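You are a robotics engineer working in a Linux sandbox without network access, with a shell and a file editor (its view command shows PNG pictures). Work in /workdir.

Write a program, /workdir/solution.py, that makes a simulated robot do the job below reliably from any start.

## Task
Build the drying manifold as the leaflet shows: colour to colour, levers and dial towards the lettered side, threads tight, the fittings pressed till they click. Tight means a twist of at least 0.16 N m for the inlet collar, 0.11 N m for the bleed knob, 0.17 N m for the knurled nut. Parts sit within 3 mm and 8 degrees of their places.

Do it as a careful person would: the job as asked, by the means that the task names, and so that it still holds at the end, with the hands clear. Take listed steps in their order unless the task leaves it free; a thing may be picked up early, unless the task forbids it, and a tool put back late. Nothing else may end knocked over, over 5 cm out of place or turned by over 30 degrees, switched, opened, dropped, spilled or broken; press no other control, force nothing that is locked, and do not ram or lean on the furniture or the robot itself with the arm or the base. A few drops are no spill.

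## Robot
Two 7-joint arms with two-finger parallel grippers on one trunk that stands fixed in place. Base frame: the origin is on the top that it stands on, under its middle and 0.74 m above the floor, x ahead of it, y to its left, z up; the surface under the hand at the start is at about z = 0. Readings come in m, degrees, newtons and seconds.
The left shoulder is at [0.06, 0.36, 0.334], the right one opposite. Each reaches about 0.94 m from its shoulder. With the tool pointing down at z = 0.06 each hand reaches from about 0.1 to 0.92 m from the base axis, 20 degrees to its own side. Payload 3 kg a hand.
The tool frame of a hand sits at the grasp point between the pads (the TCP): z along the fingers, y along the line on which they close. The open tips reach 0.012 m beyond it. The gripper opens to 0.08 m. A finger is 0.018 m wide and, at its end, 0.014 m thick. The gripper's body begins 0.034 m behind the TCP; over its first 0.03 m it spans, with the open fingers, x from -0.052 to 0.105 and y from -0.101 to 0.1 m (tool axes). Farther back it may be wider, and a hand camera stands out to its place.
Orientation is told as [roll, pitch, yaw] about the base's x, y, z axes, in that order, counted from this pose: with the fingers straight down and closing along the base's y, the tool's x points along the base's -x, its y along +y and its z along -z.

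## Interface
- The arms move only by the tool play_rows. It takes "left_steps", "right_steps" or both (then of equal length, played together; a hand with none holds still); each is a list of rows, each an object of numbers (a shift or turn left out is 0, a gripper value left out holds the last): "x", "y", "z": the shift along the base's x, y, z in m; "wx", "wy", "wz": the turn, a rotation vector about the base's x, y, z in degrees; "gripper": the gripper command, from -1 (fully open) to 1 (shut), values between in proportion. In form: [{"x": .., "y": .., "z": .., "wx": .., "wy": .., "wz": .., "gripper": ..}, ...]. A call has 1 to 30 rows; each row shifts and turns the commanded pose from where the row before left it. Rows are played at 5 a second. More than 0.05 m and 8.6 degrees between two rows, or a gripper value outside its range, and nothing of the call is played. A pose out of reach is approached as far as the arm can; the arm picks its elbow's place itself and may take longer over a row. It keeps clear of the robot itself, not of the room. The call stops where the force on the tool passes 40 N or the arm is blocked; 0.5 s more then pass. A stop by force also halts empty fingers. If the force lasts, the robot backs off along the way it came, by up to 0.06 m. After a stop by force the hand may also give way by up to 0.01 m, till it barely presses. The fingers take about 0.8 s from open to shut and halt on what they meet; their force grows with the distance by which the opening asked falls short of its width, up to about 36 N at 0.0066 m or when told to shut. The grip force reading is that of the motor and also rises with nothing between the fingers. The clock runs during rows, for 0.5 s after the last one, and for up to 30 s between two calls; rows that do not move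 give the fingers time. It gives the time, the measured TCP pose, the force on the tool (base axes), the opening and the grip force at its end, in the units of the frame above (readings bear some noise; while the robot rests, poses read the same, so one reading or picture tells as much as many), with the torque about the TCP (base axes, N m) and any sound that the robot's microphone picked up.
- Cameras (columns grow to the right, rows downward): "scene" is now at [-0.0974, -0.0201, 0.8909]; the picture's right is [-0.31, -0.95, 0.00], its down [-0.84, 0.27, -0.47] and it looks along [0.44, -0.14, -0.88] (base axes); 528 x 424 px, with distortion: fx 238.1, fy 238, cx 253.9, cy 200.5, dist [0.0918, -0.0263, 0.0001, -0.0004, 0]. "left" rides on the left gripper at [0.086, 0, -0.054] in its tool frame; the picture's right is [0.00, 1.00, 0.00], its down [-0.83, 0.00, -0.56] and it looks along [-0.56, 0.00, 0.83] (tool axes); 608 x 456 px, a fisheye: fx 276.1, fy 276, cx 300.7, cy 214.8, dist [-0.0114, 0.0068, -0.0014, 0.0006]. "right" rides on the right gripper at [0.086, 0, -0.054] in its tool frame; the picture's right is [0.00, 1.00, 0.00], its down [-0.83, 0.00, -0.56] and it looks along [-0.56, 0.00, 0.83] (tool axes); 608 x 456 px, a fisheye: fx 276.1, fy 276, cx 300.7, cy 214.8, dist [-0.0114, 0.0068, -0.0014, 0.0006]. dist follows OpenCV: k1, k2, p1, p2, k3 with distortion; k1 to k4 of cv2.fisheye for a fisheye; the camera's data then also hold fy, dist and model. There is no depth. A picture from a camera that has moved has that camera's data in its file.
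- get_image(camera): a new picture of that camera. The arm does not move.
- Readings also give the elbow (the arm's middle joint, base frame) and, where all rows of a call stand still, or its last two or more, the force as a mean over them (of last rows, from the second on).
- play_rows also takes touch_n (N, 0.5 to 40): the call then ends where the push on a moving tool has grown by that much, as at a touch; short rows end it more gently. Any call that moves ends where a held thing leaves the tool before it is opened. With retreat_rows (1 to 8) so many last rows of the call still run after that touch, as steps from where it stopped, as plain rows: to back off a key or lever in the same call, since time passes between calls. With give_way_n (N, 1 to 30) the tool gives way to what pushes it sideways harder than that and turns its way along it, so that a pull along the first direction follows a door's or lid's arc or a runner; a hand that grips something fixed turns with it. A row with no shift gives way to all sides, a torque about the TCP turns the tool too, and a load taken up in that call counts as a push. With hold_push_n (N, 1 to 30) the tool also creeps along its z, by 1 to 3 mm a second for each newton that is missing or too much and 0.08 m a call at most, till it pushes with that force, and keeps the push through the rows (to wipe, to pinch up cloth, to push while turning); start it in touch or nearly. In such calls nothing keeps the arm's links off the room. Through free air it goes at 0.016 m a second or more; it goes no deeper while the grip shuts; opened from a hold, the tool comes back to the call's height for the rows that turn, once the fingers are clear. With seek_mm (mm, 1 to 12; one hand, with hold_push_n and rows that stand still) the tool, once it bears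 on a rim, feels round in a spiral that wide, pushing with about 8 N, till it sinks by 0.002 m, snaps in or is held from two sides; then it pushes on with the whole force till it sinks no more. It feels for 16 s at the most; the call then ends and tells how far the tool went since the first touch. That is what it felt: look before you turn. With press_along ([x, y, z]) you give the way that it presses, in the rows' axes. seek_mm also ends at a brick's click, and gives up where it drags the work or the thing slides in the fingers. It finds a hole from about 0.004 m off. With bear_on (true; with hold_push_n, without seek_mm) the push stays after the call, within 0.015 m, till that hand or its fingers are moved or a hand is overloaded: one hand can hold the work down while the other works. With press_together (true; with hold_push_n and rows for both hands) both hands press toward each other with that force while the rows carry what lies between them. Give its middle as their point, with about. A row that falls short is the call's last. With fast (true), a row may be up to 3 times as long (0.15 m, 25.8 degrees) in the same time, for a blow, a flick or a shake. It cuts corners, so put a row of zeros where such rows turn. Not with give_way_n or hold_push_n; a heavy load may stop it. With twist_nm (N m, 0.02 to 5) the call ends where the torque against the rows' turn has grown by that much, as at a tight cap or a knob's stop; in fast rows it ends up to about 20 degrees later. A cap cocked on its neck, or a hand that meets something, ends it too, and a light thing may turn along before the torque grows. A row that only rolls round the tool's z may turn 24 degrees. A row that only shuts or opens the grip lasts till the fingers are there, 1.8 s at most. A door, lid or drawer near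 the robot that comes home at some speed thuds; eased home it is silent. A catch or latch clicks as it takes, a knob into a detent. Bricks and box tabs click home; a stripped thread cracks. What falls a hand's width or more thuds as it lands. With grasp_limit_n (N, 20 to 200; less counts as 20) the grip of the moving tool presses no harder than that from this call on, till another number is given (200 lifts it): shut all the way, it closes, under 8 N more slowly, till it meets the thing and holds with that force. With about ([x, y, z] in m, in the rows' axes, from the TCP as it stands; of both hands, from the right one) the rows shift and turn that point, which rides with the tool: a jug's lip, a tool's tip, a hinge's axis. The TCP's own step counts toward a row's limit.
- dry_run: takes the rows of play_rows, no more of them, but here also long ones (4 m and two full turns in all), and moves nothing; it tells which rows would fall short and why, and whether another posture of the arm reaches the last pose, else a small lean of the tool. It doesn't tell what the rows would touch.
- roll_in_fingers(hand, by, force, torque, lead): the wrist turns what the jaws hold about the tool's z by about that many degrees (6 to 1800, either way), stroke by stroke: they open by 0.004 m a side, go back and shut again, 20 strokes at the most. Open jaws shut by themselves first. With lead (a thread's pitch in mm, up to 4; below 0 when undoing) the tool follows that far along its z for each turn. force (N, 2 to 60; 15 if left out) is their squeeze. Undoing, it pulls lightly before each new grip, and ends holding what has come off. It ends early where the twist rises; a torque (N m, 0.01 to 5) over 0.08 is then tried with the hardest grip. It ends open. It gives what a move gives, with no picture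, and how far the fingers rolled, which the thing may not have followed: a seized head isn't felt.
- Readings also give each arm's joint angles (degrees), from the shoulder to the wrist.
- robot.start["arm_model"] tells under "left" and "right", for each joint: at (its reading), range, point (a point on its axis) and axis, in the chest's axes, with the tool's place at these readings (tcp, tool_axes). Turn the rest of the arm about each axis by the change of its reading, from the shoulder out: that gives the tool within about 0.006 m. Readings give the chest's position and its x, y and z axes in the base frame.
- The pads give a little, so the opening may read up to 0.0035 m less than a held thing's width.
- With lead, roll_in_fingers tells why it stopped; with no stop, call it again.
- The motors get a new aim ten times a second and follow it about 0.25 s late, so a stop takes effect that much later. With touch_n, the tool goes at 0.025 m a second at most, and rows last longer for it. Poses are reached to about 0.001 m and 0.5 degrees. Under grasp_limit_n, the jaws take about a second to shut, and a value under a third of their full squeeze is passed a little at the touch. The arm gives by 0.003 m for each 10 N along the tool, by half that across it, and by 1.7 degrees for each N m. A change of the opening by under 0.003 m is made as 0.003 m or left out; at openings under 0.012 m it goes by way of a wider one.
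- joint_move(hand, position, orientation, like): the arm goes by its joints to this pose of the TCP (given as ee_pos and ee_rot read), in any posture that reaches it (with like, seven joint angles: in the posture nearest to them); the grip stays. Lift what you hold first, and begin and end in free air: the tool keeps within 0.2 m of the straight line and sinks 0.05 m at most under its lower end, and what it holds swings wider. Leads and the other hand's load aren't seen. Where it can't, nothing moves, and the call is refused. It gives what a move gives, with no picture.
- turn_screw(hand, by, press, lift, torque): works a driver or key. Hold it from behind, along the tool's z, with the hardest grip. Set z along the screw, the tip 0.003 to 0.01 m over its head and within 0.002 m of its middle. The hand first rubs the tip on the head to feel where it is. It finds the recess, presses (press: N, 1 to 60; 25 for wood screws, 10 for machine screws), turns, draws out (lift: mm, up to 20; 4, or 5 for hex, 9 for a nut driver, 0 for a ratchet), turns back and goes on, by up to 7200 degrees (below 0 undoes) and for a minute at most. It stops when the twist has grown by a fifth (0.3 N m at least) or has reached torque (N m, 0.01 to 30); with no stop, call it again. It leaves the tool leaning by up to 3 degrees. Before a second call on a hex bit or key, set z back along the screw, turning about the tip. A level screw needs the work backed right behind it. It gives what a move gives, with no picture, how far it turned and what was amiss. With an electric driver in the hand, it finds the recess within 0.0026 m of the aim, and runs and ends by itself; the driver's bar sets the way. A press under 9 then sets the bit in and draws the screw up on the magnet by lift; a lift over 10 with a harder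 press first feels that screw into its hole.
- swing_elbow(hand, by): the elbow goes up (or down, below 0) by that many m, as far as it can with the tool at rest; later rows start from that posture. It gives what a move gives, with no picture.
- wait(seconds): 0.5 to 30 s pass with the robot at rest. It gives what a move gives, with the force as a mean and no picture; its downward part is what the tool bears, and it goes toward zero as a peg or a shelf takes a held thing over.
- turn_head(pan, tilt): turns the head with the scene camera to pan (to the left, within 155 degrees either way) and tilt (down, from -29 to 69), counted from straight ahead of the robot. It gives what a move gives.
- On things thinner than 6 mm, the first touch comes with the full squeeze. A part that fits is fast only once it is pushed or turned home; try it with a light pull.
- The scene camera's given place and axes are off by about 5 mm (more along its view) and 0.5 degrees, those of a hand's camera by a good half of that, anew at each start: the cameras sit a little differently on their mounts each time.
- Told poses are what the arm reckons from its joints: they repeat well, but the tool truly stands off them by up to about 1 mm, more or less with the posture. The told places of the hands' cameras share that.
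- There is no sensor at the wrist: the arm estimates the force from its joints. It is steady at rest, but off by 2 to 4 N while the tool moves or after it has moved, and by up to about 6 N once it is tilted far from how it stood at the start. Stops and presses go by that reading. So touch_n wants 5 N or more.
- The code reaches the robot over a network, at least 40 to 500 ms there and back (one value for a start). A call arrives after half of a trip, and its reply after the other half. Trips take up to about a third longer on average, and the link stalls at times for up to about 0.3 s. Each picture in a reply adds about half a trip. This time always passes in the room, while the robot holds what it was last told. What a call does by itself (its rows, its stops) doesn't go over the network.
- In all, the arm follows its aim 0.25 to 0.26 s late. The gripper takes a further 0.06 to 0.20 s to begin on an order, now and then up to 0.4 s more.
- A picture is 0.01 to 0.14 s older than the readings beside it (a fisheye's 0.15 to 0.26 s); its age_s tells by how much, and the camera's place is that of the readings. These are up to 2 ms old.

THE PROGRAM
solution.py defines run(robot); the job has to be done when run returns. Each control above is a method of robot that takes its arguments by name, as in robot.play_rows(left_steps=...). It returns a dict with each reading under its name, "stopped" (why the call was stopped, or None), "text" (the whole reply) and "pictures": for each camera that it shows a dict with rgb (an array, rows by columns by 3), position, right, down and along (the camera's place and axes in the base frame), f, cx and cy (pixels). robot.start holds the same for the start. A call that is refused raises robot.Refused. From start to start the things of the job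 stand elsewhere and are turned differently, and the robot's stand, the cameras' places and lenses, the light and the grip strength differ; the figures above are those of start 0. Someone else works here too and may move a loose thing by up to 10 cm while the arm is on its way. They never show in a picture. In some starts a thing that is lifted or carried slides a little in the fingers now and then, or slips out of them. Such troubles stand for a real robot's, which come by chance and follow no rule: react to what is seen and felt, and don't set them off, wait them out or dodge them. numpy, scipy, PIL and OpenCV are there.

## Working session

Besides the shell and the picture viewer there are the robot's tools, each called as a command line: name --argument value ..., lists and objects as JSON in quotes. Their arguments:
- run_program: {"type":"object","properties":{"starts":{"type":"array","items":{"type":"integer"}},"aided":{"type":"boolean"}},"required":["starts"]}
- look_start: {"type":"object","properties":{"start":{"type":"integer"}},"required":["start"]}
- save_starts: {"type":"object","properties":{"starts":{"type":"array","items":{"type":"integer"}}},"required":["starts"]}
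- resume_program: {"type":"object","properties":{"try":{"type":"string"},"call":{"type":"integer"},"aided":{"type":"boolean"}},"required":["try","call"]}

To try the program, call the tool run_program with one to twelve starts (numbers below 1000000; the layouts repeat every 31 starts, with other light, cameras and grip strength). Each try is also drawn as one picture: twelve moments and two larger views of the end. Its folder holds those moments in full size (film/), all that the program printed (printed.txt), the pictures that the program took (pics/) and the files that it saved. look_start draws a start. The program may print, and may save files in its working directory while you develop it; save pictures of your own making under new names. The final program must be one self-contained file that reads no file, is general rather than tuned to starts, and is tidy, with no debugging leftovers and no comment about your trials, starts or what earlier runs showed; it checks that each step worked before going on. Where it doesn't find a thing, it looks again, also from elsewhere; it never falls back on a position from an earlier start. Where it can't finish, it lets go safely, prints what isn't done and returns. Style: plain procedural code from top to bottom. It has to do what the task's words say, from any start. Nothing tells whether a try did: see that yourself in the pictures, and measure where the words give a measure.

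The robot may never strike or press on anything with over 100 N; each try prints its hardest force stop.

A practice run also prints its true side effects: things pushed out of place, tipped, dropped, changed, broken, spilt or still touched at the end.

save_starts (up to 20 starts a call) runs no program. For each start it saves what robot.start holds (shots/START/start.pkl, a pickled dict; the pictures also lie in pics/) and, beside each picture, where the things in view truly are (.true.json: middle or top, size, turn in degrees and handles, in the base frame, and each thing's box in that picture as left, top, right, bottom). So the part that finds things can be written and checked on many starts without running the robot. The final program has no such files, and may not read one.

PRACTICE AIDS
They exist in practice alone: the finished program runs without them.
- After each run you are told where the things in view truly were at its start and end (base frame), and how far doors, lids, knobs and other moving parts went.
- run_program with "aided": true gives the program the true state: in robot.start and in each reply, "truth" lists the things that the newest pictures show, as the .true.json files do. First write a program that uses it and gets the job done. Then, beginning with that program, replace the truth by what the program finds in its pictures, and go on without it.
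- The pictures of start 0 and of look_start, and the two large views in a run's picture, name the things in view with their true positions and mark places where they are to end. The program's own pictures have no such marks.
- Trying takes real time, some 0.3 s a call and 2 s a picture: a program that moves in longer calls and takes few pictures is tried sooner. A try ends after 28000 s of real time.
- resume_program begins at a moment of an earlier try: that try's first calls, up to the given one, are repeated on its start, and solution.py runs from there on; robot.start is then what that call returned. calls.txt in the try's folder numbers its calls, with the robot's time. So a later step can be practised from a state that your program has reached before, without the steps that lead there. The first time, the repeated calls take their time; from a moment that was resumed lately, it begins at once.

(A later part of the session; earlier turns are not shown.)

```bash
cd /workdir && cat dev/parts/70_work.py
```

```text
# ---------------------------------------------------------------- handling

def gripping(hand, across):
    return -4 * MM < width(hand) - across < 2 * MM


def empty(hand):
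    return width(hand) < 3 * MM


def carry(hand, goal, onward=()):
    travel(hand, goal, None, onward)
    require(gripping(hand, held_by(hand)['width']), 'it left the fingers')


def take(hand, part, grip):
    """Shuts the fingers on a resting part, after a last look from just above it."""
    shape, pose = SHAPES[part['kind']], part['pose']
    goal = pose @ grip['pose']
    again = any(apart(goal, earlier)[0] < 0.02 for _, earlier in part['tried'])
    part['tried'].append((hand, goal))
    park(OTHER[hand])
    travel(hand, backed(goal, 0.05), grip['opening'], [goal])
    views, screens = [photograph(hand)], near(surroundings(part), centre(part), 0.12)
    seen = refine(shape, pose, views, screens, (2 * MM, 2 * MM, 1e-6, 1e-3, 1e-3, 3), (5, 3, 2))
    if likeness(shape, seen, views, screens)[0] > 0.2:
        pose, goal = seen, seen @ grip['pose']
    else:
        require(again, 'it is no longer there')
    feel(hand, backed(goal, 0.035))
    require(feel(hand, goal), 'the fingers met something')
    move(hand, [goal], touch_n=6)
    jaws(hand, 0)
    if not (gripping(hand, grip['width']) or grip['end'] == 'any' and 7 * MM < width(hand) < grip['width']):
        if empty(hand):
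            world['misses'].append(centre(part))
            part.update(last=centre(part), pose=None, seater=None, rolled=0)
        jaws(hand, grip['opening'])
        raise Setback('the fingers did not close on it')
    hold = inverse(tool(hand)) @ pose
    hold[1, 3] = inverse(grip['pose'])[1, 3]
    part.update(hand=hand, hold=hold, width=grip['width'], last=centre(part), rested=pose, pose=None)


def pick(hand, part, grip):
    take(hand, part, grip)
    move(hand, [raised(tool(hand), 0.04)])
    require(not empty(hand), 'it left the fingers')


def release(part):
    """Opens the fingers a little and draws the hand back."""
    hand = part['hand']
    pose = tool(hand) @ part['hold']
    jaws(hand, min(max(width(hand), part['width'] - MM) + 0.01, 0.08))
    part.update(hand=None, pose=pose)
    move(hand, [backed(tool(hand), 0.05)])


def put_down(part):
    hand = part['hand']
    goal = laydown(hand, part)
    travel(hand, raised(goal, 0.04), None, [goal])
    require(not empty(hand), 'it left the fingers')
    feel(hand, raised(goal, 5 * MM))
    creep(hand, raised(goal, -MM), 5)
    release(part)


def push(part, hand, start, step, sink=0.0):
    """Moves a part towards the open with the shut fingers: pushes it with their side, or sinks onto it and rolls it."""
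    part['tried'].append((hand, start))
    park(OTHER[hand])
    travel(hand, backed(start, 0.05), 0, [start, shift(step) @ start])
    feel(hand, backed(start, 0.03))
    require(feel(hand, start), 'the fingers met something')
    move(hand, [raised(start, -sink)])
    level = tool(hand)[2, 3]
    feel(hand, raised(shift(step) @ start, level - start[2, 3]), 7)
    part['pose'] = shift((0.5 if sink else 0.8) * (tool(hand) - start)[:3, 3] * (1, 1, 0)) @ part['pose']
    eased = raised(tool(hand), 2 * sink) if sink else shift(-0.1 * step) @ tool(hand)
    move(hand, [eased, backed(eased, 0.05)])


def free(part):
    """Moves a part into the open; if no hand gets at it, moves a neighbour away or pushes the part out."""
    first, stroke = way_out(part)
    if stroke:
        push(part, *stroke)
        return
    if first is not part:
        locate(first)
    taking = any_taking(first, surroundings(first))
    require(taking, 'no hand can get at it')
    pick(taking[0], first, taking[1])
    put_down(first)


def regard(part, views, give):
    """Corrects the pose of a part in the fingers, which can slide and turn only between their faces."""
    shape, at = SHAPES[part['kind']], tool(part['hand'])
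    hands = [each for hand in HANDS for each in placed(hand_shape(width(hand)), tool(hand))[:2]]
    pose = at @ part['hold']
    axes = frame(pose[:3, 3], pose[:3, 2], cross(at[:3, 1], pose[:3, 2]))
    pose = refine(shape, pose, views, hands, give, (8, 6, 4), axes)
    pose = refine(shape, aimed(shape, pose, views, hands, 45), views, hands, give, (4, 3, 2), axes)
    part['hold'] = inverse(at) @ pose
    return likeness(shape, pose, views, hands)[0]


def hand_over(part):
    """Passes a part that is held by its foot to the other hand, which takes it by its top."""
    giver, taker = part['hand'], OTHER[part['hand']]
    found = meeting(giver, part, part['hold'])
    require(found, 'the hands cannot meet')
    give, grip = found
    carry(giver, give, [backed(give, 0.06)])
    meet = give @ part['hold'] @ grip['pose']
    travel(taker, backed(meet, 0.12), grip['width'] + 0.012, [meet])
    require(move(taker, [backed(meet, 0.05)]), 'the hands cannot meet')
    seen = regard(part, [photograph(taker), photograph(giver)], (3 * MM, MM, 3 * MM, 1, 6, 10))
    require(seen > 0.22, 'it has turned in the fingers')
    pose = tool(giver) @ part['hold']
    move(taker, [backed(pose @ grip['pose'], 0.03)])
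    require(feel(taker, pose @ grip['pose'], 8), 'the hands cannot meet')
    move(taker, [pose @ grip['pose']], touch_n=8)
    hold = inverse(tool(taker)) @ pose
    jaws(taker, 0)
    if not gripping(taker, grip['width']):
        jaws(taker, grip['width'] + 0.012)
        raise Setback('the other hand did not close on it')
    jaws(giver, part['width'] + 0.012)
    part.update(hand=taker, hold=hold, width=grip['width'], rested=shift(part['rested'][:3, 3]))
    move(giver, [backed(tool(giver), 0.06)])
    park(giver)


def fetch(part):
    """Gets a part into a hand, held by its top."""
    for _ in range(6):
        locate(part)
        chosen = plan(part)
        if chosen:
            pick(chosen[0], part, chosen[1])
            if not straight(chosen[1]):
                hand_over(part)
            return
        free(part)
    raise Setback('no hand can get at it')


def prepare(part):
    """Moves a part into the open now if it would be hard to take in its turn."""
    for _ in range(5):
        if part['pose'] is not None and part['score'] > SURE and in_its_turn(part, part['pose'], easy_to_take):
            return
        locate(part)
        if in_its_turn(part, part['pose'], easy_to_take):
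            return
        free(part)


# ---------------------------------------------------------------- mounting

# How far above its seat (mm) each part meets the rim, and how far where it rests once it has gone in.
ENTRIES = {'filter': (24, 0), 'collar': (26, 6), 'eye': (21, 0), 'nut': (17, 8), 'knob': (12, 9)}
PUSH_FIT = (13, 5)
# For each thread: the turn (degrees) that it takes, half a stroke, and the fingertips' level (mm).
THREADS = {'collar': (1080, 60, 41), 'nut': (2150, 33, 10), 'knob': (2150, 60, 15)}


def rise(part):
    """How far the held part's foot is above its seat."""
    return (tool(part['hand']) @ part['hold'])[2, 3] - seat_of(part)[2, 3]


def bear_down(hand, force):
    """Presses along the tool till it sinks no more."""
    for _ in range(4):
        before = tool(hand)[2, 3]
        play(hand, still(5), hold_push_n=force)
        if before - tool(hand)[2, 3] < 3 * MM:
            return


def ease(hand):
    """Takes the load off the tool where it stands, so that it doesn't jerk the part when the fingers open."""
    play(hand, still(7), hold_push_n=4, give_way_n=4)


def seated_parts(*but):
    return [each for part in world['parts'] if part['seater'] and part['pose'] is not None
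            and not any(part is other for other in but) for each in body(part)]


def enter(part):
    """Lowers the held part into its place, feeling for it where it lands on the rim."""
    hand, kind = part['hand'], part['kind']
    rim, rest = np.array(ENTRIES.get(kind, PUSH_FIT)) * MM
    if seating(hand, part, part['hold']) is None:
        park(hand)
    spin = seating(hand, part, part['hold'])
    require(spin is not None, 'its seat is out of reach')
    for reach in (4, 6, 8):
        part['hold'] = squared(kind, part['hold'])
        goal = seat_of(part) @ turn(UP, spin) @ inverse(part['hold'])
        carry(hand, raised(goal, 0.105 - seat_of(part)[2, 3]), [goal])
        views = [photograph(hand)]
        sight_block(views, seated_parts() + placed(SHAPES[kind], tool(hand) @ part['hold']))
        regard(part, views, (0.3 * MM, 0.1 * MM, 0.5 * MM, 0.1, 0.5, 10))
        part['hold'] = squared(kind, part['hold'])
        goal = seat_of(part) @ turn(UP, spin) @ inverse(part['hold'])
        feel(hand, raised(goal, rim + 5 * MM))
        creep(hand, raised(goal, -2 * MM), 6)
        bear_down(hand, 7)
        if rise(part) > (rim + rest) / 2:
            play(hand, still(10), hold_push_n=8, seek_mm=reach)
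        require(gripping(hand, part['width']), 'it left the fingers')
        if rise(part) < (rim + rest) / 2:
            part['seater'] = hand
            return
    raise Setback('it did not go in')


def rolling(angle, step):
    count = int(abs(angle) / step) + 1
    return [{'wz': float(angle / count)} for _ in range(count)]


def wind(part, middle, half, step, twist):
    """Takes a new grip on a threaded part and turns it on, from half degrees before the middle to as many beyond it.

    Tells whether the twist rose by that much."""
    hand = part['hand']
    jaws(hand, part['width'] + 8 * MM)
    offset, off_turn = gap(tool(hand), middle)
    play(hand, [row_of(offset, off_turn * (1, 1, 0))] + rolling(half + off_turn[2], 23) + [gripper(0)])
    require(gripping(hand, part['width']) and apart(tool(hand), middle)[0] < 4 * MM, 'the fingers did not close on it')
    stopped = play(hand, rolling(-2 * half, step) + still(2), twist_nm=twist)['stopped']
    part['rolled'] += half - gap(middle, tool(hand))[1][2]
    return 'torque' in str(stopped)


def screw(part):
    """Turns a threaded part in strokes that clear its neighbours, short ones at the end, and tells whether it got tight."""
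    hand, (turns, half, level) = part['hand'], THREADS[part['kind']]
    pose = tool(hand) @ part['hold']
    foot = np.r_[pose[:2, 3], seat_of(part)[2, 3]]
    middle = frame(foot + UP * (level + 12) * MM, -UP, tool(hand)[:3, 0])
    jaws(hand, part['width'] + 8 * MM)
    require(feel(hand, middle, 8), 'the fingers met something')
    part['hold'] = inverse(middle) @ frame(foot, UP, pose[:3, 0])
    firm, last = 0, max(part['rolled'], turns) + 0.4 * turns
    while firm < 3 and part['rolled'] < last:
        ending = firm or turns - 2 * half < part['rolled'] < turns + 150
        firm = firm + 1 if wind(part, middle, *((12, 12.5, 0.2) if ending else (half, 23, 0.3))) else 0
    return firm == 3 and part['rolled'] > 0.8 * turns


def press(part):
    """Presses a fitting till it clicks; if it doesn't, rocks it between the fingers' faces, as it may sit askew."""
    hand = part['hand']
    for force, rock in ((26, 0), (30, 0), (28, 4), (28, 4), (28, -12), (28, -4)):
        if not state['clicked']:
            pivot = shift(UP * ((inverse(tool(hand)) @ seat_of(part))[2, 3] - 9 * MM))
            rocked = tool(hand) @ pivot @ turn(SIDEWAYS, rock) @ inverse(pivot)
            play(hand, rows_along(tool(hand), [rocked], 0.4 * MM) + still(9), hold_push_n=force, give_way_n=4)
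    ease(hand)


def inspect(part, views):
    """Fits the pose of a part in its seat to the views and tells how well they show it there."""
    shape = SHAPES[part['kind']]
    sight_block(views, seated_parts())
    screens = near(surroundings(part), seat_of(part)[:3, 3], 0.12)
    pose = aimed(shape, frame(seat_of(part)[:3, 3], UP, part['pose'][:3, 0]), views, screens, 90)
    levels = np.arange(0, 0.013, MM)[:, None] * UP
    pose = shift(levels[likeness(shape, pose, views, screens, levels).argmax()]) @ pose
    poses = [pose] + [pose @ turn(UP, 180)] * (part['kind'] == 'gauge')
    poses = [refine(shape, each, views, screens, (0.3 * MM, 0.3 * MM, 2 * MM, 0.01, 0.01, 8), (5, 4, 3, 2)) for each in poses]
    part['pose'] = max(poses, key=lambda each: likeness(shape, each, views, screens)[0])
    return likeness(shape, part['pose'], views, screens)[0]


def askew(part):
    """By how many degrees a lever or the dial misses the lettered side."""
    return heading((inverse(seat_of(part)) @ part['pose'])[:3, 0]) if family(part['kind']) in ('valve', 'gauge') else 0


def regain(part):
    """Takes hold of a part in its seat again: turns a fitting that has clicked the right way, draws out what is loose."""
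    inspect(part, look_at(centre(part)))
    hand, error = part['seater'], askew(part)
    grip = grip_at(part['kind'], 'top', frame(0 * UP, -UP, inverse(part['hold'])[:3, 0]))
    take(hand, part, dict(grip, opening=grip['width'] + 9 * MM))
    if state['clicked']:
        play(hand, rolling(-error, 3) + still(2))
    elif not play(hand, [{'z': MM}] * 12, touch_n=6)['stopped']:
        part.update(seater=None, rolled=0)


def mount(part):
    """Puts a part in its place, makes it fast and checks it; called again, it goes on from what it finds."""
    kind = part['kind']
    if part['seater']:
        regain(part)
    else:
        fetch(part)
    if not part['seater']:
        state['clicked'] = False
        enter(part)
    if kind in ENTRIES:
        ease(part['hand'])
    else:
        press(part)
    tight = kind not in THREADS or screw(part)
    release(part)
    inspect(part, look_at(centre(part)) if kind == 'gauge' else [photograph(part['seater'])])
    require(tight, 'it is not tight')
    require(kind in ENTRIES or state['clicked'], 'it has not clicked')
    require(abs(askew(part)) < 4, 'it does not face the lettered side')
    part.update(pose=frame(seat_of(part)[:3, 3], UP, part['pose'][:3, 0]), mounted=True)


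def recover():
    """Lets go of what a hand still holds, where that is safe, and takes the hands away."""
    for hand in HANDS:
        part = held_by(hand)
        if part and part['seater']:
            release(part)
        elif part and empty(hand):
            part.update(hand=None, last=tool(hand)[:3, 3] * (1, 1, 0) + UP * 0.02)
    for hand in sorted(HANDS, key=lambda hand: held_by(hand) is not None):
        if held_by(hand):
            put_down(held_by(hand))
        else:
            move(hand, [backed(tool(hand), 0.05)])
        park(hand)


def persist(name, action, *arguments):
    """Tries a step till it works, a few times at most, and tells whether it did."""
    for attempt in range(7):
        try:
            if attempt > 0:
                recover()
            if attempt == 4:
                survey()
            action(*arguments)
            return True
        except Exception as trouble:
            print(f'{name}: {trouble}')
    return False


def kit():
    """The parts in the leaflet's order, each with its seat in the block's frame; x points to the lettered side."""
    steps = [('filter', BACK_ROW, BORE, -16), ('collar', BACK_ROW, BORE, 0), ('eye', BACK_ROW, np.mean(STUDS), 0)]
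    steps += [('nut', BACK_ROW, y, 4) for y in STUDS]
    steps += [('knob', BACK_ROW, KNOB_HOLE, -12), ('gauge', BACK_ROW, GAUGE_HOLE, -13)]
    steps += [('stopper', PORT_ROW, y, -13) for colour, y in PORTS if colour == 'black']
    steps += [(f'{colour} {name}', PORT_ROW, y, z) for name, z in (('valve', -13), ('tail', 22))
              for colour, y in PORTS if colour != 'black']
    return [dict(kind=kind, seat=shift(np.array(place) * MM) @ turn(UP, 180), pose=None, last=None, hand=None,
                 seater=None, mounted=False, tried=[], rolled=0) for kind, *place in steps]


def run(robot):
    state.update(robot=robot, reading=robot.start, clicked=False)
    read_arms(robot.start)
    world.update(parts=kit(), cloths=[], misses=[])
    if persist('survey', survey):
        for part in world['parts']:
            if not persist(part['kind'], prepare, part):
                persist('letting go', recover)
        for part in world['parts']:
            if not persist(part['kind'], mount, part):
                break
    persist('letting go', recover)
    missing = [part['kind'] for part in world['parts'] if not part['mounted']]
    print('Not done: ' + ', '.join(missing) if missing else 'The manifold is built.')
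```

```bash
cd /workdir && cat dev/parts/60_plan.py
```

```text
# ---------------------------------------------------------------- choosing grips

# How each part is taken near its top and near its foot: the level (mm) that the fingers may reach, and its width there.
GRIPS = {'filter': ((27, 36), (21, 36)), 'collar': ((35, 34), (21, 56)), 'eye': ((40, 16), (34, 38)),
         'nut': ((10, 25), (5.5, 16)), 'knob': ((14, 26), (10, 7)), 'gauge': ((43, 18), (22, 14)),
         'stopper': ((18.5, 20), (11, 11.6)), 'valve': ((30, 20), (11, 11.6)), 'tail': ((28, 12), (21, 17))}
PUSH = 0.035
PAD = np.array([(x, 0, z) for x in (-9, 9) for z in (-6, 12)]) * MM
FLATS = {'valve': [AHEAD], 'gauge': [SIDEWAYS, -SIDEWAYS], 'eye': [SIDEWAYS, -SIDEWAYS]}
SPINS = {'valve': [0], 'gauge': [0], 'eye': [0, 180], 'nut': [90, -90]}


def grip_at(kind, end, rotation):
    """A grip near the top or the foot of a part, with the tool turned like this in the part's frame."""
    limit, across = np.array(GRIPS[family(kind)][end == 'foot']) * MM
    reach = apply(rotation, PAD)[:, 2]
    lever_hidden = family(kind) == 'valve' and end == 'top' and rotation[0, 0] < 0
    return dict(end=end, width=across, risk=3 * lever_hidden,
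                pose=raised(rotation, limit - (reach.max() if end == 'foot' else reach.min())))


def upright(part):
    return abs(part['pose'][2, 2]) > 0.7


def square_grips(part):
    """The grips from above that lie flat against a part."""
    shape, up = SHAPES[part['kind']], part['pose'][2, :3]
    rolls = range(0, 360, 15) if upright(part) else (heading(up), heading(up) + 180)
    if part['kind'] in ('eye', 'gauge'):
        rolls = range(0, 360, 90)
    turns = [turn(UP, roll) @ turn(SIDEWAYS, lean) @ FINGERS_DOWN for roll in rolls for lean in range(-180, 180, 15)]
    grips = [grip_at(part['kind'], end, each) for each in turns if each[:3, 2] @ up < -0.66 for end in ('top', 'foot')]
    return [grip for grip in grips if abs(clearance(placed(hand_shape(grip['width']), grip['pose']), shape)) < 0.8 * MM]


def pinches(part):
    """Grips across a lying part at any angle; it may turn in them, so they serve only to move it.

    Aslant, they are safe only near the part's middle."""
    middle = apply(part['pose'], SHAPES[part['kind']][0]['corners'].mean(axis=0))
    grid = level_grid(middle, 0.07, 0.07, MM)
    footprint = grid[heights(body(part), grid) > 0]
    grips = []
    for yaw, offset in itertools.product(range(0, 360, 15), (0, 4, -4, 9, -9, 16, -16)):
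        axes = tool_down(middle, yaw) @ shift(AHEAD * offset * MM)
        points = apply(inverse(axes), footprint)
        between = points[abs(points[:, 0]) < 10 * MM, 1]
        if len(between) > 80 and np.ptp(between) < 0.071:
            slant = abs(axes[:3, 1] @ part['pose'][:3, 2])
            risk = 3 + abs(offset) * (0.1 + 0.5 * slant) + 1.5 * (0.7 < slant < 0.95)
            centred = inverse(part['pose']) @ axes @ shift(SIDEWAYS * (between.min() + between.max()) / 2)
            grips += [dict(end='any', width=np.ptp(between) + MM, risk=risk, pose=centred @ turn(SIDEWAYS, lean))
                      for lean in range(-45, 46, 15)]
    return grips


def room_at(pose, opening, solid):
    """The room round the open hand at this pose and on its way there; below 0 where it would touch something."""
    shape = hand_shape(opening)
    if clearance(placed(shape, pose), solid) < 0.7 * MM:
        return -1
    return min(clearance(placed(shape, each), solid) for each in (raised(pose, 8 * MM), backed(pose, 0.025), backed(pose, 0.05)))


def fitted(grip, part, solid):
    """The grip clear of the ground, opened as wide and set as deep as there is room for; or None."""
    pose, shape = part['pose'] @ grip['pose'], body(part)
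    if clearance(placed(hand_shape(grip['width'] + 5 * MM), raised(pose, 8 * MM)), solid) < 0:
        return None
    for slack, shallower in np.array([(14, 0), (9, 0), (9, 3), (5, 0), (5, 3), (9, 8.5)]) * MM:
        opening = min(grip['width'] + slack, 0.08)
        tips = apply(pose, corners_of(hand_shape(opening)[:2]))
        lift = max(0, (heights(supports(), tips) + 1.5 * MM - tips[:, 2]).max()) + shallower
        goal = raised(pose, lift)
        deep = lift < 8.6 * MM and (shallower < 4 * MM or corners_of(shape)[:, 2].max() - tips[:, 2].min() > 0.017 and upright(part))
        room = room_at(goal, opening, solid) if deep else -1
        if room > min(3 * MM, slack / 4) and clearance(placed(hand_shape(opening), goal), shape) > 1.5 * MM:
            cost = (22 - min(room / MM, 8) - (slack - shallower) / MM) / 3
            return dict(grip, pose=inverse(part['pose']) @ goal, opening=opening, cost=cost)
    return None


def takings(part, grips, solid):
    """Those of these grips with which a hand can take a part where it rests, the best first."""
    solid = near(solid, centre(part), 0.25) + TABLE
    strains = {hand: strain(hand, centre(part)) for hand in HANDS}
    queue = sorted((grip['risk'] + angle_between(grip['pose'][:3, 2], -part['pose'][2, :3]) / 12, index, '', grip)
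                   for index, grip in enumerate(grips))
    while queue:
        cost, index, hand, grip = heapq.heappop(queue)
        if hand:
            if route(hand, backed(part['pose'] @ grip['pose'], 0.05), [part['pose'] @ grip['pose']]):
                yield hand, grip
            continue
        grip = fitted(grip, part, solid)
        for hand in HANDS if grip else ():
            goal = part['pose'] @ grip['pose']
            total = cost + grip['cost'] + sum(1 + 4 * (other == hand and apart(goal, pose)[1] < 25)
                                              for other, pose in part['tried'] if apart(goal, pose)[0] < 0.025)
            rank = total + 8 * (strains[hand] - min(strains.values())) + (1 + goal[0, 0]) / 4
            if total < 15 and strains[hand] < 0.42:
                heapq.heappush(queue, (rank, index, hand, dict(grip, cost=total)))


def any_taking(part, solid):
    """The best hand and grip with which to move a part at all, or None."""
    return next(takings(part, square_grips(part) + ([] if upright(part) else pinches(part)), solid), None)


def neighbours(part, within):
    """The loose parts round this one; first those that are near and tall."""
    loose = [other for other in world['parts'] if other is not part and other['pose'] is not None and not other['seater']]
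    return sorted((other for other in loose if length(centre(other) - centre(part)) < within),
                  key=lambda other: length(centre(other) - centre(part)) - 2 * centre(other)[2])[:4]


def in_the_way(part):
    """The loose parts that keep the hands from this one."""
    others = neighbours(part, 0.14)
    for count in range(1, len(others) + 1):
        taking = any_taking(part, surroundings(part, *others[:count]))
        if taking:
            goal = part['pose'] @ taking[1]['pose']
            return [other for other in others[:count] if room_at(goal, taking[1]['opening'], body(other)) < 3 * MM]
    return []


def pushes(part, solid, ways):
    """The steps in which a part can slide, each with how near it stays to what stands round it."""
    shape = body(part)
    axis, grid = np.array([each['corners'].mean(axis=0) for each in shape]), level_grid(centre(part), 0.12, 0.12, 4 * MM)
    above = heights(solid, grid) - corners_of(shape)[:, 2].min()
    walls, tall = grid[above > 4 * MM][:, :2], np.minimum(above[above > 4 * MM], 0.1)
    for way in ways:
        steps = [turn(UP, way)[:3, 0] * PUSH * share for share in (0.25, 0.5, 0.75, 1)]
        steps = list(itertools.takewhile(lambda step: clearance(placed(shape, shift(0.7 * step + 4 * MM * UP)), fixtures()) > -MM, steps))
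        room = [(length((axis + step)[:, None, :2] - walls) - 0.4 * tall).min(initial=0.06) for step in [0] + steps]
        if len(steps) > 1 and room[-1] > room[0] + MM:
            yield -np.mean(room[1:]) / MM, way, length(steps[-1])


def stroking(part, start, step, solid):
    """The hand that can make this step with its fingers shut, with the step; None if there is none or it has been tried."""
    if all(clearance(placed(hand_shape(0), shift(step * by) @ start), solid) > MM for by in (0.5, 1)):
        for hand in sorted(HANDS, key=lambda hand: strain(hand, start[:3, 3])):
            tried = any(other == hand and apart(start, pose)[0] < 8 * MM for other, pose in part['tried'])
            if not tried and route(hand, backed(start, 0.05), [start, shift(step) @ start]):
                return hand, start, step
    return None


def pushing(part):
    """The hand, its pose beside a part and the step with which it pushes the part farthest into the open; or None."""
    shape, solid = body(part), near(surroundings(part), centre(part), 0.25) + TABLE
    corners = np.vstack([corners_of(shape), shape[0]['corners'].mean(axis=0)])
    options = sorted((cost + abs(slant) / 8 + abs(aside) / 4 + abs(lean) / 8, way, far, slant, aside, roll, lean)
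                     for (cost, way, far), slant, aside, roll, lean in itertools.product(
                         pushes(part, solid, range(0, 360, 15)), (0, 15, -15, 30, -30), (0, 8, -8, 16, -16), range(0, 360, 90), (0, 20, -20)))
    for _, way, far, slant, aside, roll, lean in options:
        step, toward = turn(UP, way)[:3, 0] * far, turn(UP, way + slant)
        start = tool_down(corners[-1] + toward[:3, 1] * aside * MM, way + slant + roll, lean)
        tips = apply(start, corners_of(FINGERS)[corners_of(FINGERS)[:, 2] > 0])
        own, fingers = (apply(inverse(toward), points) for points in (corners, tips))
        beside = np.maximum(fingers[:, 1].min() - own[:, 1], own[:, 1] - fingers[:, 1].max())
        if beside[-1] > 0:
            continue
        back = toward[:3, 0] * (own[beside <= 0, 0].min() - fingers[:, 0].max() - 3.5 * MM)
        floor = heights(supports(), np.vstack([tips + back + step * by for by in (0, 0.5, 1)])).max() + 1.5 * MM
        start = shift(back + UP * (floor - tips[:, 2].min())) @ start
        on_end = abs(toward[:3, 0] @ part['pose'][:3, 2]) > 0.9 and beside[-1] < -4 * MM
        if floor < (corners[:, 2].max() - 2 * MM if on_end else corners[-1, 2] + 3 * MM) and room_at(start, 0, solid + shape) > MM:
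            stroke = stroking(part, start, step, solid)
            if stroke:
                return stroke
    return None


def rolling_out(part):
    """The hand, its pose on top of a lying round part and the step with which it rolls the part into the open; or None."""
    if upright(part) or family(part['kind']) not in ('tail', 'stopper'):
        return None
    shape, solid = body(part), near(surroundings(part), centre(part), 0.25) + TABLE
    crest = np.r_[shape[0]['corners'].mean(axis=0)[:2], corners_of(shape)[:, 2].max()]
    ways = sorted(pushes(part, solid, heading(part['pose'][:3, 2]) + np.array([90, -90])))
    for (_, way, _), (roll, sole), aside in itertools.product(ways, ((90, 28), (270, 28), (0, 18), (180, 18)), (0, 7, -7)):
        axes = turn(UP, way)[:3, :3]
        start = tool_down(crest + axes @ (4 - sole / 2, aside, 13.5) * MM, way + roll)
        stroke = room_at(start, 0, solid) > MM and stroking(part, start, axes[:, 0] * 2 * (sole - 8) * MM, solid)
        if stroke:
            return stroke + (3.5 * MM,)
    return None


def way_out(part):
    """The part to move first so as to free this one, with the stroke for it if it is not to be taken."""
    taking = any_taking(part, surroundings(part))
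    stroke = None if taking and taking[1]['cost'] < 7 else rolling_out(part)
    if taking or stroke:
        return part, stroke
    for other in in_the_way(part) + neighbours(part, 0.06):
        if any_taking(other, surroundings(other)):
            return other, None
    racked = upright(part) and on_rack(heights(supports(), centre(part)[None])[0])
    stroke = None if racked else pushing(part)
    if stroke:
        return part, stroke
    for other in neighbours(part, 0.14):
        if any_taking(other, surroundings(other)):
            return other, None
    raise Setback('no hand can get at it')


def squared(kind, hold):
    """The pose in the hand of a part that is held by its top: midway between the fingers and with its flats against them."""
    x = hold[:3, 0] if family(kind) == 'valve' else SIDEWAYS * np.sign(hold[1, 0]) if kind in FLATS else AHEAD
    return frame(hold[:3, 3] * (1, 0, 1), hold[:3, 2] * (1, 0, 1), x)


def seating(hand, part, hold):
    """The best turn about its seat for a part held like this, or None."""
    solid = near(surroundings(part), seat_of(part)[:3, 3], 0.25)
    opening = (GRIPS[family(part['kind'])][0][1] + 9) * MM
    half = THREADS[part['kind']][1] if part['kind'] in THREADS else 10
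    options = []
    for spin in SPINS.get(family(part['kind']), range(-180, 180, 15)):
        goal = seat_of(part) @ turn(UP, spin) @ inverse(squared(part['kind'], hold))
        room = room_at(goal, opening, solid)
        if room > MM:
            options.append((goal[0, 0] - min(room / MM, 10), spin, goal))
    return next((spin for _, spin, goal in sorted(options, key=lambda option: option[0])
                 if route(hand, raised(goal, 0.06), [goal @ turn(UP, by * half) for by in (0, 0.5, 1, 0, -0.5, -1)])), None)


def meeting(giver, part, hold):
    """The giving hand's pose and the other hand's grip for handing a part over, or None."""
    kind, gives = part['kind'], inverse(hold)
    solid = surroundings(part) + TABLE
    takes = [grip_at(kind, 'top', frame(0 * UP, -UP, x)) for x in FLATS.get(family(kind), [gives[:3, 1], -gives[:3, 1]])]
    takes = [grip for grip in takes if seating(OTHER[giver], part, inverse(grip['pose'])) is not None and clearance(
        placed(hand_shape(grip['width'] + 0.012), grip['pose']), placed(hand_shape(GRIPS[family(kind)][1][1] * MM), gives)) > MM]
    pair = frame(gives[:3, 3], gives[:3, 2] + UP, gives[:3, 2] - UP + 0.01 * gives[:3, 0])
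    facing = frame(0 * UP, SIDEWAYS * (1 if giver == 'right' else -1), -UP)
    for roll, yaw, ahead, grip in itertools.product((0, 20, -20, 45, -45, 90, -90, 135, -135, 180), (0, 25, -25), (0.38, 0.46), takes):
        pose = shift([ahead, 0, 0.22]) @ turn(UP, yaw) @ turn(SIDEWAYS, roll) @ facing @ inverse(pair)
        give, take = pose @ gives, pose @ grip['pose']
        hands = placed(hand_shape(0.04), give) + placed(hand_shape(0.04), take)
        if (max(give[2, 2], take[2, 2]) < 0.1 and clearance(hands, solid) > 0.02 and route(giver, give, [backed(give, 0.06)])
                and route(OTHER[giver], backed(take, 0.12), [take])):
            return give, grip
    return None


def straight(grip):
    return grip['end'] == 'top' and grip['pose'][2, 2] < -0.999


def by_foot(grip):
    return grip['end'] == 'foot' and grip['pose'][2, 2] > -0.01 and grip['pose'][2, 0] < 0.01


def plan(part):
    """The hand and grip with which a part gets to its seat, straight or by way of the other hand; or None."""
    grips = square_grips(part)
    for hand, grip in itertools.islice(takings(part, filter(straight, grips), surroundings(part)), 8):
        if seating(hand, part, inverse(grip['pose'])) is not None:
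            return hand, grip
    for hand, grip in itertools.islice(takings(part, filter(by_foot, grips), surroundings(part)), 8):
        if meeting(hand, part, inverse(grip['pose'])):
            return hand, grip
    return None


def in_its_turn(part, pose, question):
    """The answer to a question about a part at this pose, once the parts before it are mounted."""
    poses = [other['pose'] for other in world['parts']]
    for other in itertools.takewhile(lambda other: other is not part, world['parts']):
        other['pose'] = seat_of(other)
    part['pose'] = pose
    answer = question(part)
    for other, before in zip(world['parts'], poses):
        other['pose'] = before
    return answer


def easy_to_take(part):
    taking = any_taking(part, surroundings(part))
    return taking is not None and taking[1]['cost'] < 7


def free_spots(part):
    """Level places within both arms' reach, the roomiest first."""
    grid = level_grid(np.array([0.36, 0, 0]), 0.2, 0.3, 5 * MM)
    grid[..., 2] = heights(surroundings(part), grid)
    flat = cv2.morphologyEx(np.float32(grid[..., 2]), cv2.MORPH_GRADIENT, np.ones((3, 3))) < MM
    room = 5 * MM * cv2.distanceTransform(np.uint8(flat & (grid[..., 2] < BOARD_TOP + MM)), cv2.DIST_L2, 5)
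    worth = (np.minimum(room, 0.045) - 0.15 * length(grid - (0.26, 0, 0)) + 0.05) * (room > 0.02)
    for hand in HANDS:
        worth *= length(grid[..., :2] - arms[hand]['points'][0][:2]) > 0.29
    spots = []
    for index in np.argsort(-worth.ravel())[:(worth > 0).sum()]:
        spot = grid.reshape(-1, 3)[index]
        if len(spots) < 20 and all(length(spot - other) > 0.035 for other in spots):
            spots.append(spot)
    return spots


def laydown(hand, part):
    """Where this hand can put its part down, lying as it did, so that it is easy to take again; at worst its old place."""
    shape, hold, solid = SHAPES[part['kind']], part['hold'], surroundings(part) + TABLE
    opening = min(np.ptp(apply(hold, corners_of(shape))[:, 1]) + 8 * MM, 0.08)
    options = []
    for spot, yaw in itertools.product(free_spots(part), (0, 90, -90, 180, 45, -45, 135, -135)):
        pose = resting(shape, turn(UP, yaw) @ shift(-part['rested'][:3, 3]) @ part['rested'], spot)
        goal = pose @ inverse(hold)
        goal = raised(goal, max(0, spot[2] + 1.5 * MM - apply(goal, corners_of(hand_shape(opening)))[:, 2].min()))
        if (room_at(goal, opening, solid) > 3 * MM and clearance(placed(shape, raised(pose, 0.012)), solid) > 0.01
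                and route(hand, raised(goal, 0.04), [goal, backed(goal, 0.05), raised(backed(goal, 0.05), 0.1)], True)):
            chosen = in_its_turn(part, pose, plan)
            options.append((chosen[1]['cost'] if chosen else 99, goal))
            if options[-1][0] < 2 or len(options) == 16:
                break
    return min(options, key=lambda option: option[0], default=(0, part['rested'] @ inverse(hold)))[1]
```

```bash
cd /workdir && cat dev/parts/55_look.py dev/main.py dev/hooks.py
```

```text
# ---------------------------------------------------------------- looking

CAMERA_AT = np.array([0.086, 0, -0.054])
CAMERA_ALONG = np.array([-0.56, 0, 0.83])


def strain(hand, point):
    """How far a point lies from the distance at which the arm works best."""
    return abs(length(point[:2] - arms[hand]['points'][0][:2]) - 0.48)


def look_from(hand, eye, yaw, pitch):
    """A view from as near to eye as the arm gets, or None."""
    pose = tool_down(eye, yaw, pitch) @ shift(-CAMERA_AT)
    inward = unit(np.r_[0.42, 0.25 if hand == 'left' else -0.25, pose[2, 3]] - pose[:3, 3])
    for step in np.arange(0, 0.15, 0.02):
        path = route(hand, shift(inward * step) @ pose)
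        if path:
            move(hand, path, 0.08)
            return photograph(hand)
    return None


def look_at(point, count=2, first_yaw=0):
    """Close views of a point from sides that differ."""
    screens = [each for each in surroundings() if not near([each], point, 0.012)] + placed(BLOCK_BODY, world['block'])
    ring = point + np.array([(0, 0, 0), (0.02, 0, 0), (-0.02, 0, 0), (0, 0.02, 0), (0, -0.02, 0)])
    options = []
    for hand, yaw, pitch, distance in itertools.product(HANDS, range(first_yaw, first_yaw + 360, 30), range(-30, 31, 15), (0.17, 0.21, 0.26)):
        pose = tool_down(point, yaw, pitch) @ shift(-CAMERA_AT - CAMERA_ALONG * distance)
        eye = apply(pose, CAMERA_AT)
        if lift_needed(hand_shape(0.08), pose) < 0.012:
            hidden = (cast(screens, eye, unit(ring - eye))[1] < length(ring - eye) - 5 * MM).sum()
            options.append((hidden + 20 * distance + abs(pitch - 5) / 20 + 6 * strain(hand, backed(pose, 0.2)[:3, 3]), hand, pose, unit(eye - point)))
    views, sides = [], []
    for _, hand, pose, side in sorted(options, key=lambda option: option[0])[:150]:
        if len(views) < count and all(angle_between(side, other) > 40 for other in sides):
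            if route(hand, pose):
                park(OTHER[hand])
                path = route(hand, pose, ask=True)
                if path and move(hand, path, 0.08):
                    views.append(photograph(hand))
                    sides.append(side)
    return views


def seat_of(part):
    return world['block'] @ part['seat']


def place_block(block):
    """Notes the block's pose; what sits in it goes along."""
    for part in world['parts']:
        if part['seater'] and part['pose'] is not None:
            part['pose'] = block @ inverse(world['block']) @ part['pose']
    world['block'] = block


def sight_block(views, screens):
    """Fits the block's pose anew; if it has been shifted far, searches for it round its old place."""
    block = world['block']
    for _ in range(2):
        block = refine(BLOCK_FACE, block, views, screens, (3 * MM, 3 * MM, 1e-6, 1e-3, 1e-3, 1.5), (8, 5, 3, 2.5))
        if likeness(BLOCK_FACE, block, views, screens)[0] > 0.35:
            place_block(block)
            return
        block = search(BLOCK_FACE, [block @ turn(UP, yaw) for yaw in range(-8, 9, 2)], views, screens, 0.03, 3 * MM)[0][1]
    raise Setback('the block is not where it was')


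# The survey's views: ahead and aside of the board's middle, height, yaw and pitch; the first two see the cloths.
SURVEY = [(0.14, 0.37, 0.28, 90, 25), (0.08, 0.37, 0.28, 90, 25), (0.07, 0.27, 0.24, 0, 20), (-0.08, 0.27, 0.24, 0, 34),
          (-0.085, 0.08, 0.24, 0, 34), (0.085, 0.08, 0.24, 0, 15), (0.05, 0.06, 0.21, 80, 15), (0.05, 0.13, 0.21, -90, 5)]


def sweep(hand, stations):
    """One hand's views over its half of the board."""
    side = 1 if hand == 'left' else -1
    park(OTHER[hand])
    views = [look_from(hand, world['board'][:3, 3] * (1, 1, 0) + (x, side * y, z), side * yaw, pitch)
             for x, y, z, yaw, pitch in stations]
    return [view for view in views if view]


def survey():
    """Finds the block, the board, the cloths and the parts, and calibrates the hands' cameras."""
    for hand in HANDS:
        hoist(hand)
        park(hand)
    found = sight_kit(photograph('scene'))
    require(found, 'the block is not in sight')
    place_block(found[0])
    world['board'] = found[1]
    views = {hand: sweep(hand, SURVEY) for hand in HANDS}
    for hand in HANDS:
        place_block(calibrate(hand, views[hand], found[0]))
    both = views['left'] + views['right']
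    sight_block(both, [])
    world['board'] = refine(BOARD, world['board'], both, placed(BLOCK_BODY, world['block']),
                            (0.01, 0.01, 1e-6, 1e-3, 1e-3, 2), (16, 10, 6, 3))
    world['cloths'] = []
    world['cloths'] = [each for hand in HANDS for each in find_cloths(views[hand][:2])]
    find_parts(both, world['board'][:3, 3] + 0.02 * AHEAD, 0.3, 0.4)


def refit(part, pose, views):
    """The pose near this one at which the views show a part, with its likeness."""
    kind, spot = part['kind'], apply(pose, middle_of(SHAPES[part['kind']]))
    screens = near(surroundings(part), spot, 0.09)
    pose = settle(SHAPES[kind], pose, views, screens)
    return max((belief(kind, pose, views, screens), pose), best_at(kind, spot, views, screens), key=lambda result: result[0])


def confirm(part, views):
    """Fits a part and its neighbours anew, as they may have rolled; it loses its pose if the views don't show it there."""
    spot, pose, others = centre(part), part['pose'], neighbours(part, 0.1)
    part.update(pose=None, last=spot)
    for other in others if views else ():
        before = likeness(SHAPES[other['kind']], other['pose'], views, near(surroundings(other), centre(other), 0.09))[0]
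        score, moved = refit(other, other['pose'], views) if before < 0.5 else (0, None)
        if score > max(SURE, before + 0.1) and not overlaps(other, moved):
            other['pose'] = moved
    score, pose = refit(part, pose, views) if views else (0, None)
    if score > SURE and not overlaps(part, pose):
        part.update(pose=pose, score=score)
    else:
        world['misses'].append(spot)


def locate(part):
    """Looks closely at a part; if it isn't where it was seen last, looks for it nearby and then everywhere."""
    for search_round in range(3):
        if part['pose'] is None and search_round < 2 and part['last'] is not None:
            find_parts(look_at(part['last'], 3, 15 * search_round), part['last'], 0.15, 0.15)
        if part['pose'] is None:
            views = [view for hand in HANDS for view in sweep(hand, SURVEY[2:])]
            find_parts(views, world['board'][:3, 3] + 0.02 * AHEAD, 0.36, 0.45)
        if part['pose'] is not None:
            confirm(part, look_at(centre(part), 2, 15 * search_round))
        if part['pose'] is not None:
            return
    raise Setback('not found')


# ======== development wrapper
import pickle, time, os, sys
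exec(open('/workdir/dev/config.py').read())
np.set_printoptions(suppress=True, linewidth=200, precision=1)
LOG = open('log.txt', 'w', buffering=1); T0 = time.time(); D = dict(n=0, pics=0, truth=[], part=None)
NAMES = {'filter': 'pleated filter', 'collar': 'inlet collar', 'eye': 'hanging eye', 'nut': 'knurled nut', 'knob': 'bleed knob', 'gauge': 'pressure gauge', 'stopper': 'blanking stopper'}
def log(*a): print(*a, file=LOG)
_print = print
def print(*a, **k):
    _print(*a, **k)
    if 'file' not in k:
        log('!!', *a)
        e = sys.exc_info()[1]
        if e is not None and not isinstance(e, Setback):
            import traceback; log(traceback.format_exc())
            if 'Refused' not in type(e).__name__: raise SystemExit
class Proxy:
    def __init__(s, r): s.r = r; s.start = r.start; s.Refused = r.Refused
    def __getattr__(s, name):
        def call(**k):
            if time.time() - T0 > CAP or os.path.exists('/workdir/dev/STOP'): log('CAP'); raise SystemExit
            r = getattr(s.r, name)(**k); D['n'] += 1
            if name == 'get_image': D['truth'] = r.get('truth', []); D['pics'] += 1
            special = {a: b for a, b in k.items() if a not in ('left_steps', 'right_steps', 'touch_n', 'camera')}
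            if name == 'dry_run':
                if 'every row is in reach' not in r: log('   dry_run:', r['text'][:150].replace('\n', ' '))
            elif r.get('stopped') or special or r.get('heard'):
                h = k.get('hand') or ('left' if 'left_steps' in k else 'right')
                extra = {a: b for a, b in r.items() if not a.startswith(('left_', 'right_', 'chest', 'head')) and a not in ('t', 'text', 'pictures', 'truth', 'stops so far') and 'joints allow' not in a and not a.startswith('row ') and b is not None}
                log(f"   #{D['n']} {name} {h[0]} {special or ''} {extra} p{np.array(r[h + '_ee_pos']) * 1000} f{r[h + '_ft_force']} m{r[h + '_moment'][2]} w{r[h + '_width'] * 1000:.1f}")
            return r
        return call
def versus(part):
    n = NAMES.get(part['kind'], part['kind'].replace('tail', 'hose tail'))
    pose = tool(part['hand']) @ part['hold'] if part['hand'] else part['pose']
    ts = [t for t in D['truth'] if t['name'] == n]
    if pose is None: return f'nopose true {[t["centre"] for t in ts]}'
    c = apply(pose, middle_of(SHAPES[part['kind']])); out = f"at {c * 1000} tilt {angle_between(pose[:3, 2], UP):.0f}"
    if not ts: return out
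    t = min(ts, key=lambda t: length(c - t['centre']))
    out += f" err {(c - t['centre']) * 1000} true tilt {t['tilt']}"
    if family(part['kind']) in FLATS and t['tilt'] < 20: out += f" yaw {heading(pose[:3, 0]):.0f} true {(t['yaw'] + 90) % 360 - 180}"
    return out
def wrap(name, before=None, after=None):
    f = globals()[name]
    def g(*a, **k):
        if before: before(*a)
        r = f(*a, **k)
        if after: after(r, *a)
        return r
    globals()[name] = g
def checkpoint(tag, part):
    i = [p is part for p in world['parts']].index(True)
    log(f"== {tag} {i} {part['kind']} call {D['n']} t {state['reading']['t']:.0f} real {time.time() - T0:.0f}")
    pickle.dump(dict(world=world, cameras=cameras, arms=arms, n=D['n'], i=i, tag=tag), open(f"ck_{D['n']}.pkl", 'wb'))
def dump(tag, part, views, **more):
    keep = ('rgb', 'told', 'pose', 'hand', 'camera', 'model', 'dist', 'f', 'fy', 'cx', 'cy')
    pickle.dump(dict(views=[{k: v[k] for k in keep} for v in views], world=world, cameras=cameras, i=[p is part for p in world['parts']].index(True),
                     reading={k: v for k, v in state['reading'].items() if k not in ('pictures', 'truth')}, truth=D['truth'], **more), open(f"{tag}_{D['pics']:03d}.pkl", 'wb'))
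wrap('photograph', None, lambda r, c: D.update(view=r))
wrap('mount', lambda p: checkpoint('mount', p))
wrap('survey', None, lambda r: log('survey', [f"{p['kind']} {p.get('score', 0):.2f}" for p in world['parts'] if p.get('score', 0) < 0.55], f"t {state['reading']['t']:.0f} real {time.time() - T0:.0f}"))
wrap('free', lambda p: checkpoint('free', p))
wrap('confirm', lambda p, v: dump('confirm', p, v), lambda r, p, v: log(f" confirm {p['kind']} pic{D['pics']} n{len(v)} {p.get('score', 0):.2f}", versus(p)))
wrap('take', lambda h, p, g: log(f" take {p['kind']} {h} {g['end']} w{g['width'] * 1000:.0f} o{g['opening'] * 1000:.0f} cost {g.get('cost', 0):.1f} lean {angle_between((p['pose'] @ g['pose'])[:3, 2], -UP):.0f}"),
     lambda r, h, p, g: log(f"  taken pic{D['pics']} w{width(h) * 1000:.1f}"))
wrap('push', lambda p, h, s, st, sink=0: log(f" push {p['kind']} {h} {s[:3, 3] * 1000} step {st * 1000} sink {sink} lean {angle_between(s[:3, 2], -UP):.0f}"))
wrap('regard', lambda p, v, g: (dump('regard', p, v), log('  regard before', versus(p))), lambda r, p, v, g: log(f"  regard after pic{D['pics']} {r:.2f}", versus(p)))
wrap('hand_over', None, lambda r, p: log(f"  handed w{width(p['hand']) * 1000:.1f}"))
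wrap('enter', None, lambda r, p: log(f"  entered rise {rise(p) * 1000:.1f}"))
wrap('screw', None, lambda r, p: log(f"  screwed {r} rolled {p['rolled']:.0f}"))
wrap('release', lambda p: log(f"  release rise {rise(p) * 1000:.1f}"))
wrap('inspect', None, lambda r, p, v: (dump('inspect', p, v), log(f"  inspect pic{D['pics']} {r:.2f} rise {(p['pose'] - seat_of(p))[2, 3] * 1000:.1f}", versus(p))))
wrap('put_down', lambda p: log(f"  put down {p['kind']} w{width(p['hand']) * 1000:.1f}"))
wrap('regain', lambda p: log(f" regain {p['kind']} askew {askew(p):.1f} clicked {state['clicked']}"))
wrap('sight_block', None, lambda r, v, s: log('  block', world['block'][:2, 3] * 1000, f"{heading(world['block'][:3, 0]):.1f}", [(t['centre'], t['yaw']) for t in D['truth'] if t['name'] == 'manifold block']))
exec(open('/workdir/dev/hooks.py').read())
_run = run
def run(robot):
    robot = Proxy(robot)
    try:
        if RESUME:
            state['clicked'] = False; ck = pickle.load(open(RESUME, 'rb')); world.update(ck['world']); cameras.update(ck['cameras']); arms.update(ck['arms'])
            state.update(robot=robot, reading=robot.wait(seconds=0.5)); D['n'] = ck['n'] + 1
            resumed(ck)
        else:
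            _run(robot)
    finally:
        log(f"cpu {time.process_time():.0f}")
        log(f"== end call {D['n']} t {state['reading']['t']:.0f} real {time.time() - T0:.0f}")
def resumed(ck):
    for part in world['parts'][ck['i']:]:
        persist(part['kind'], mount, part)
```

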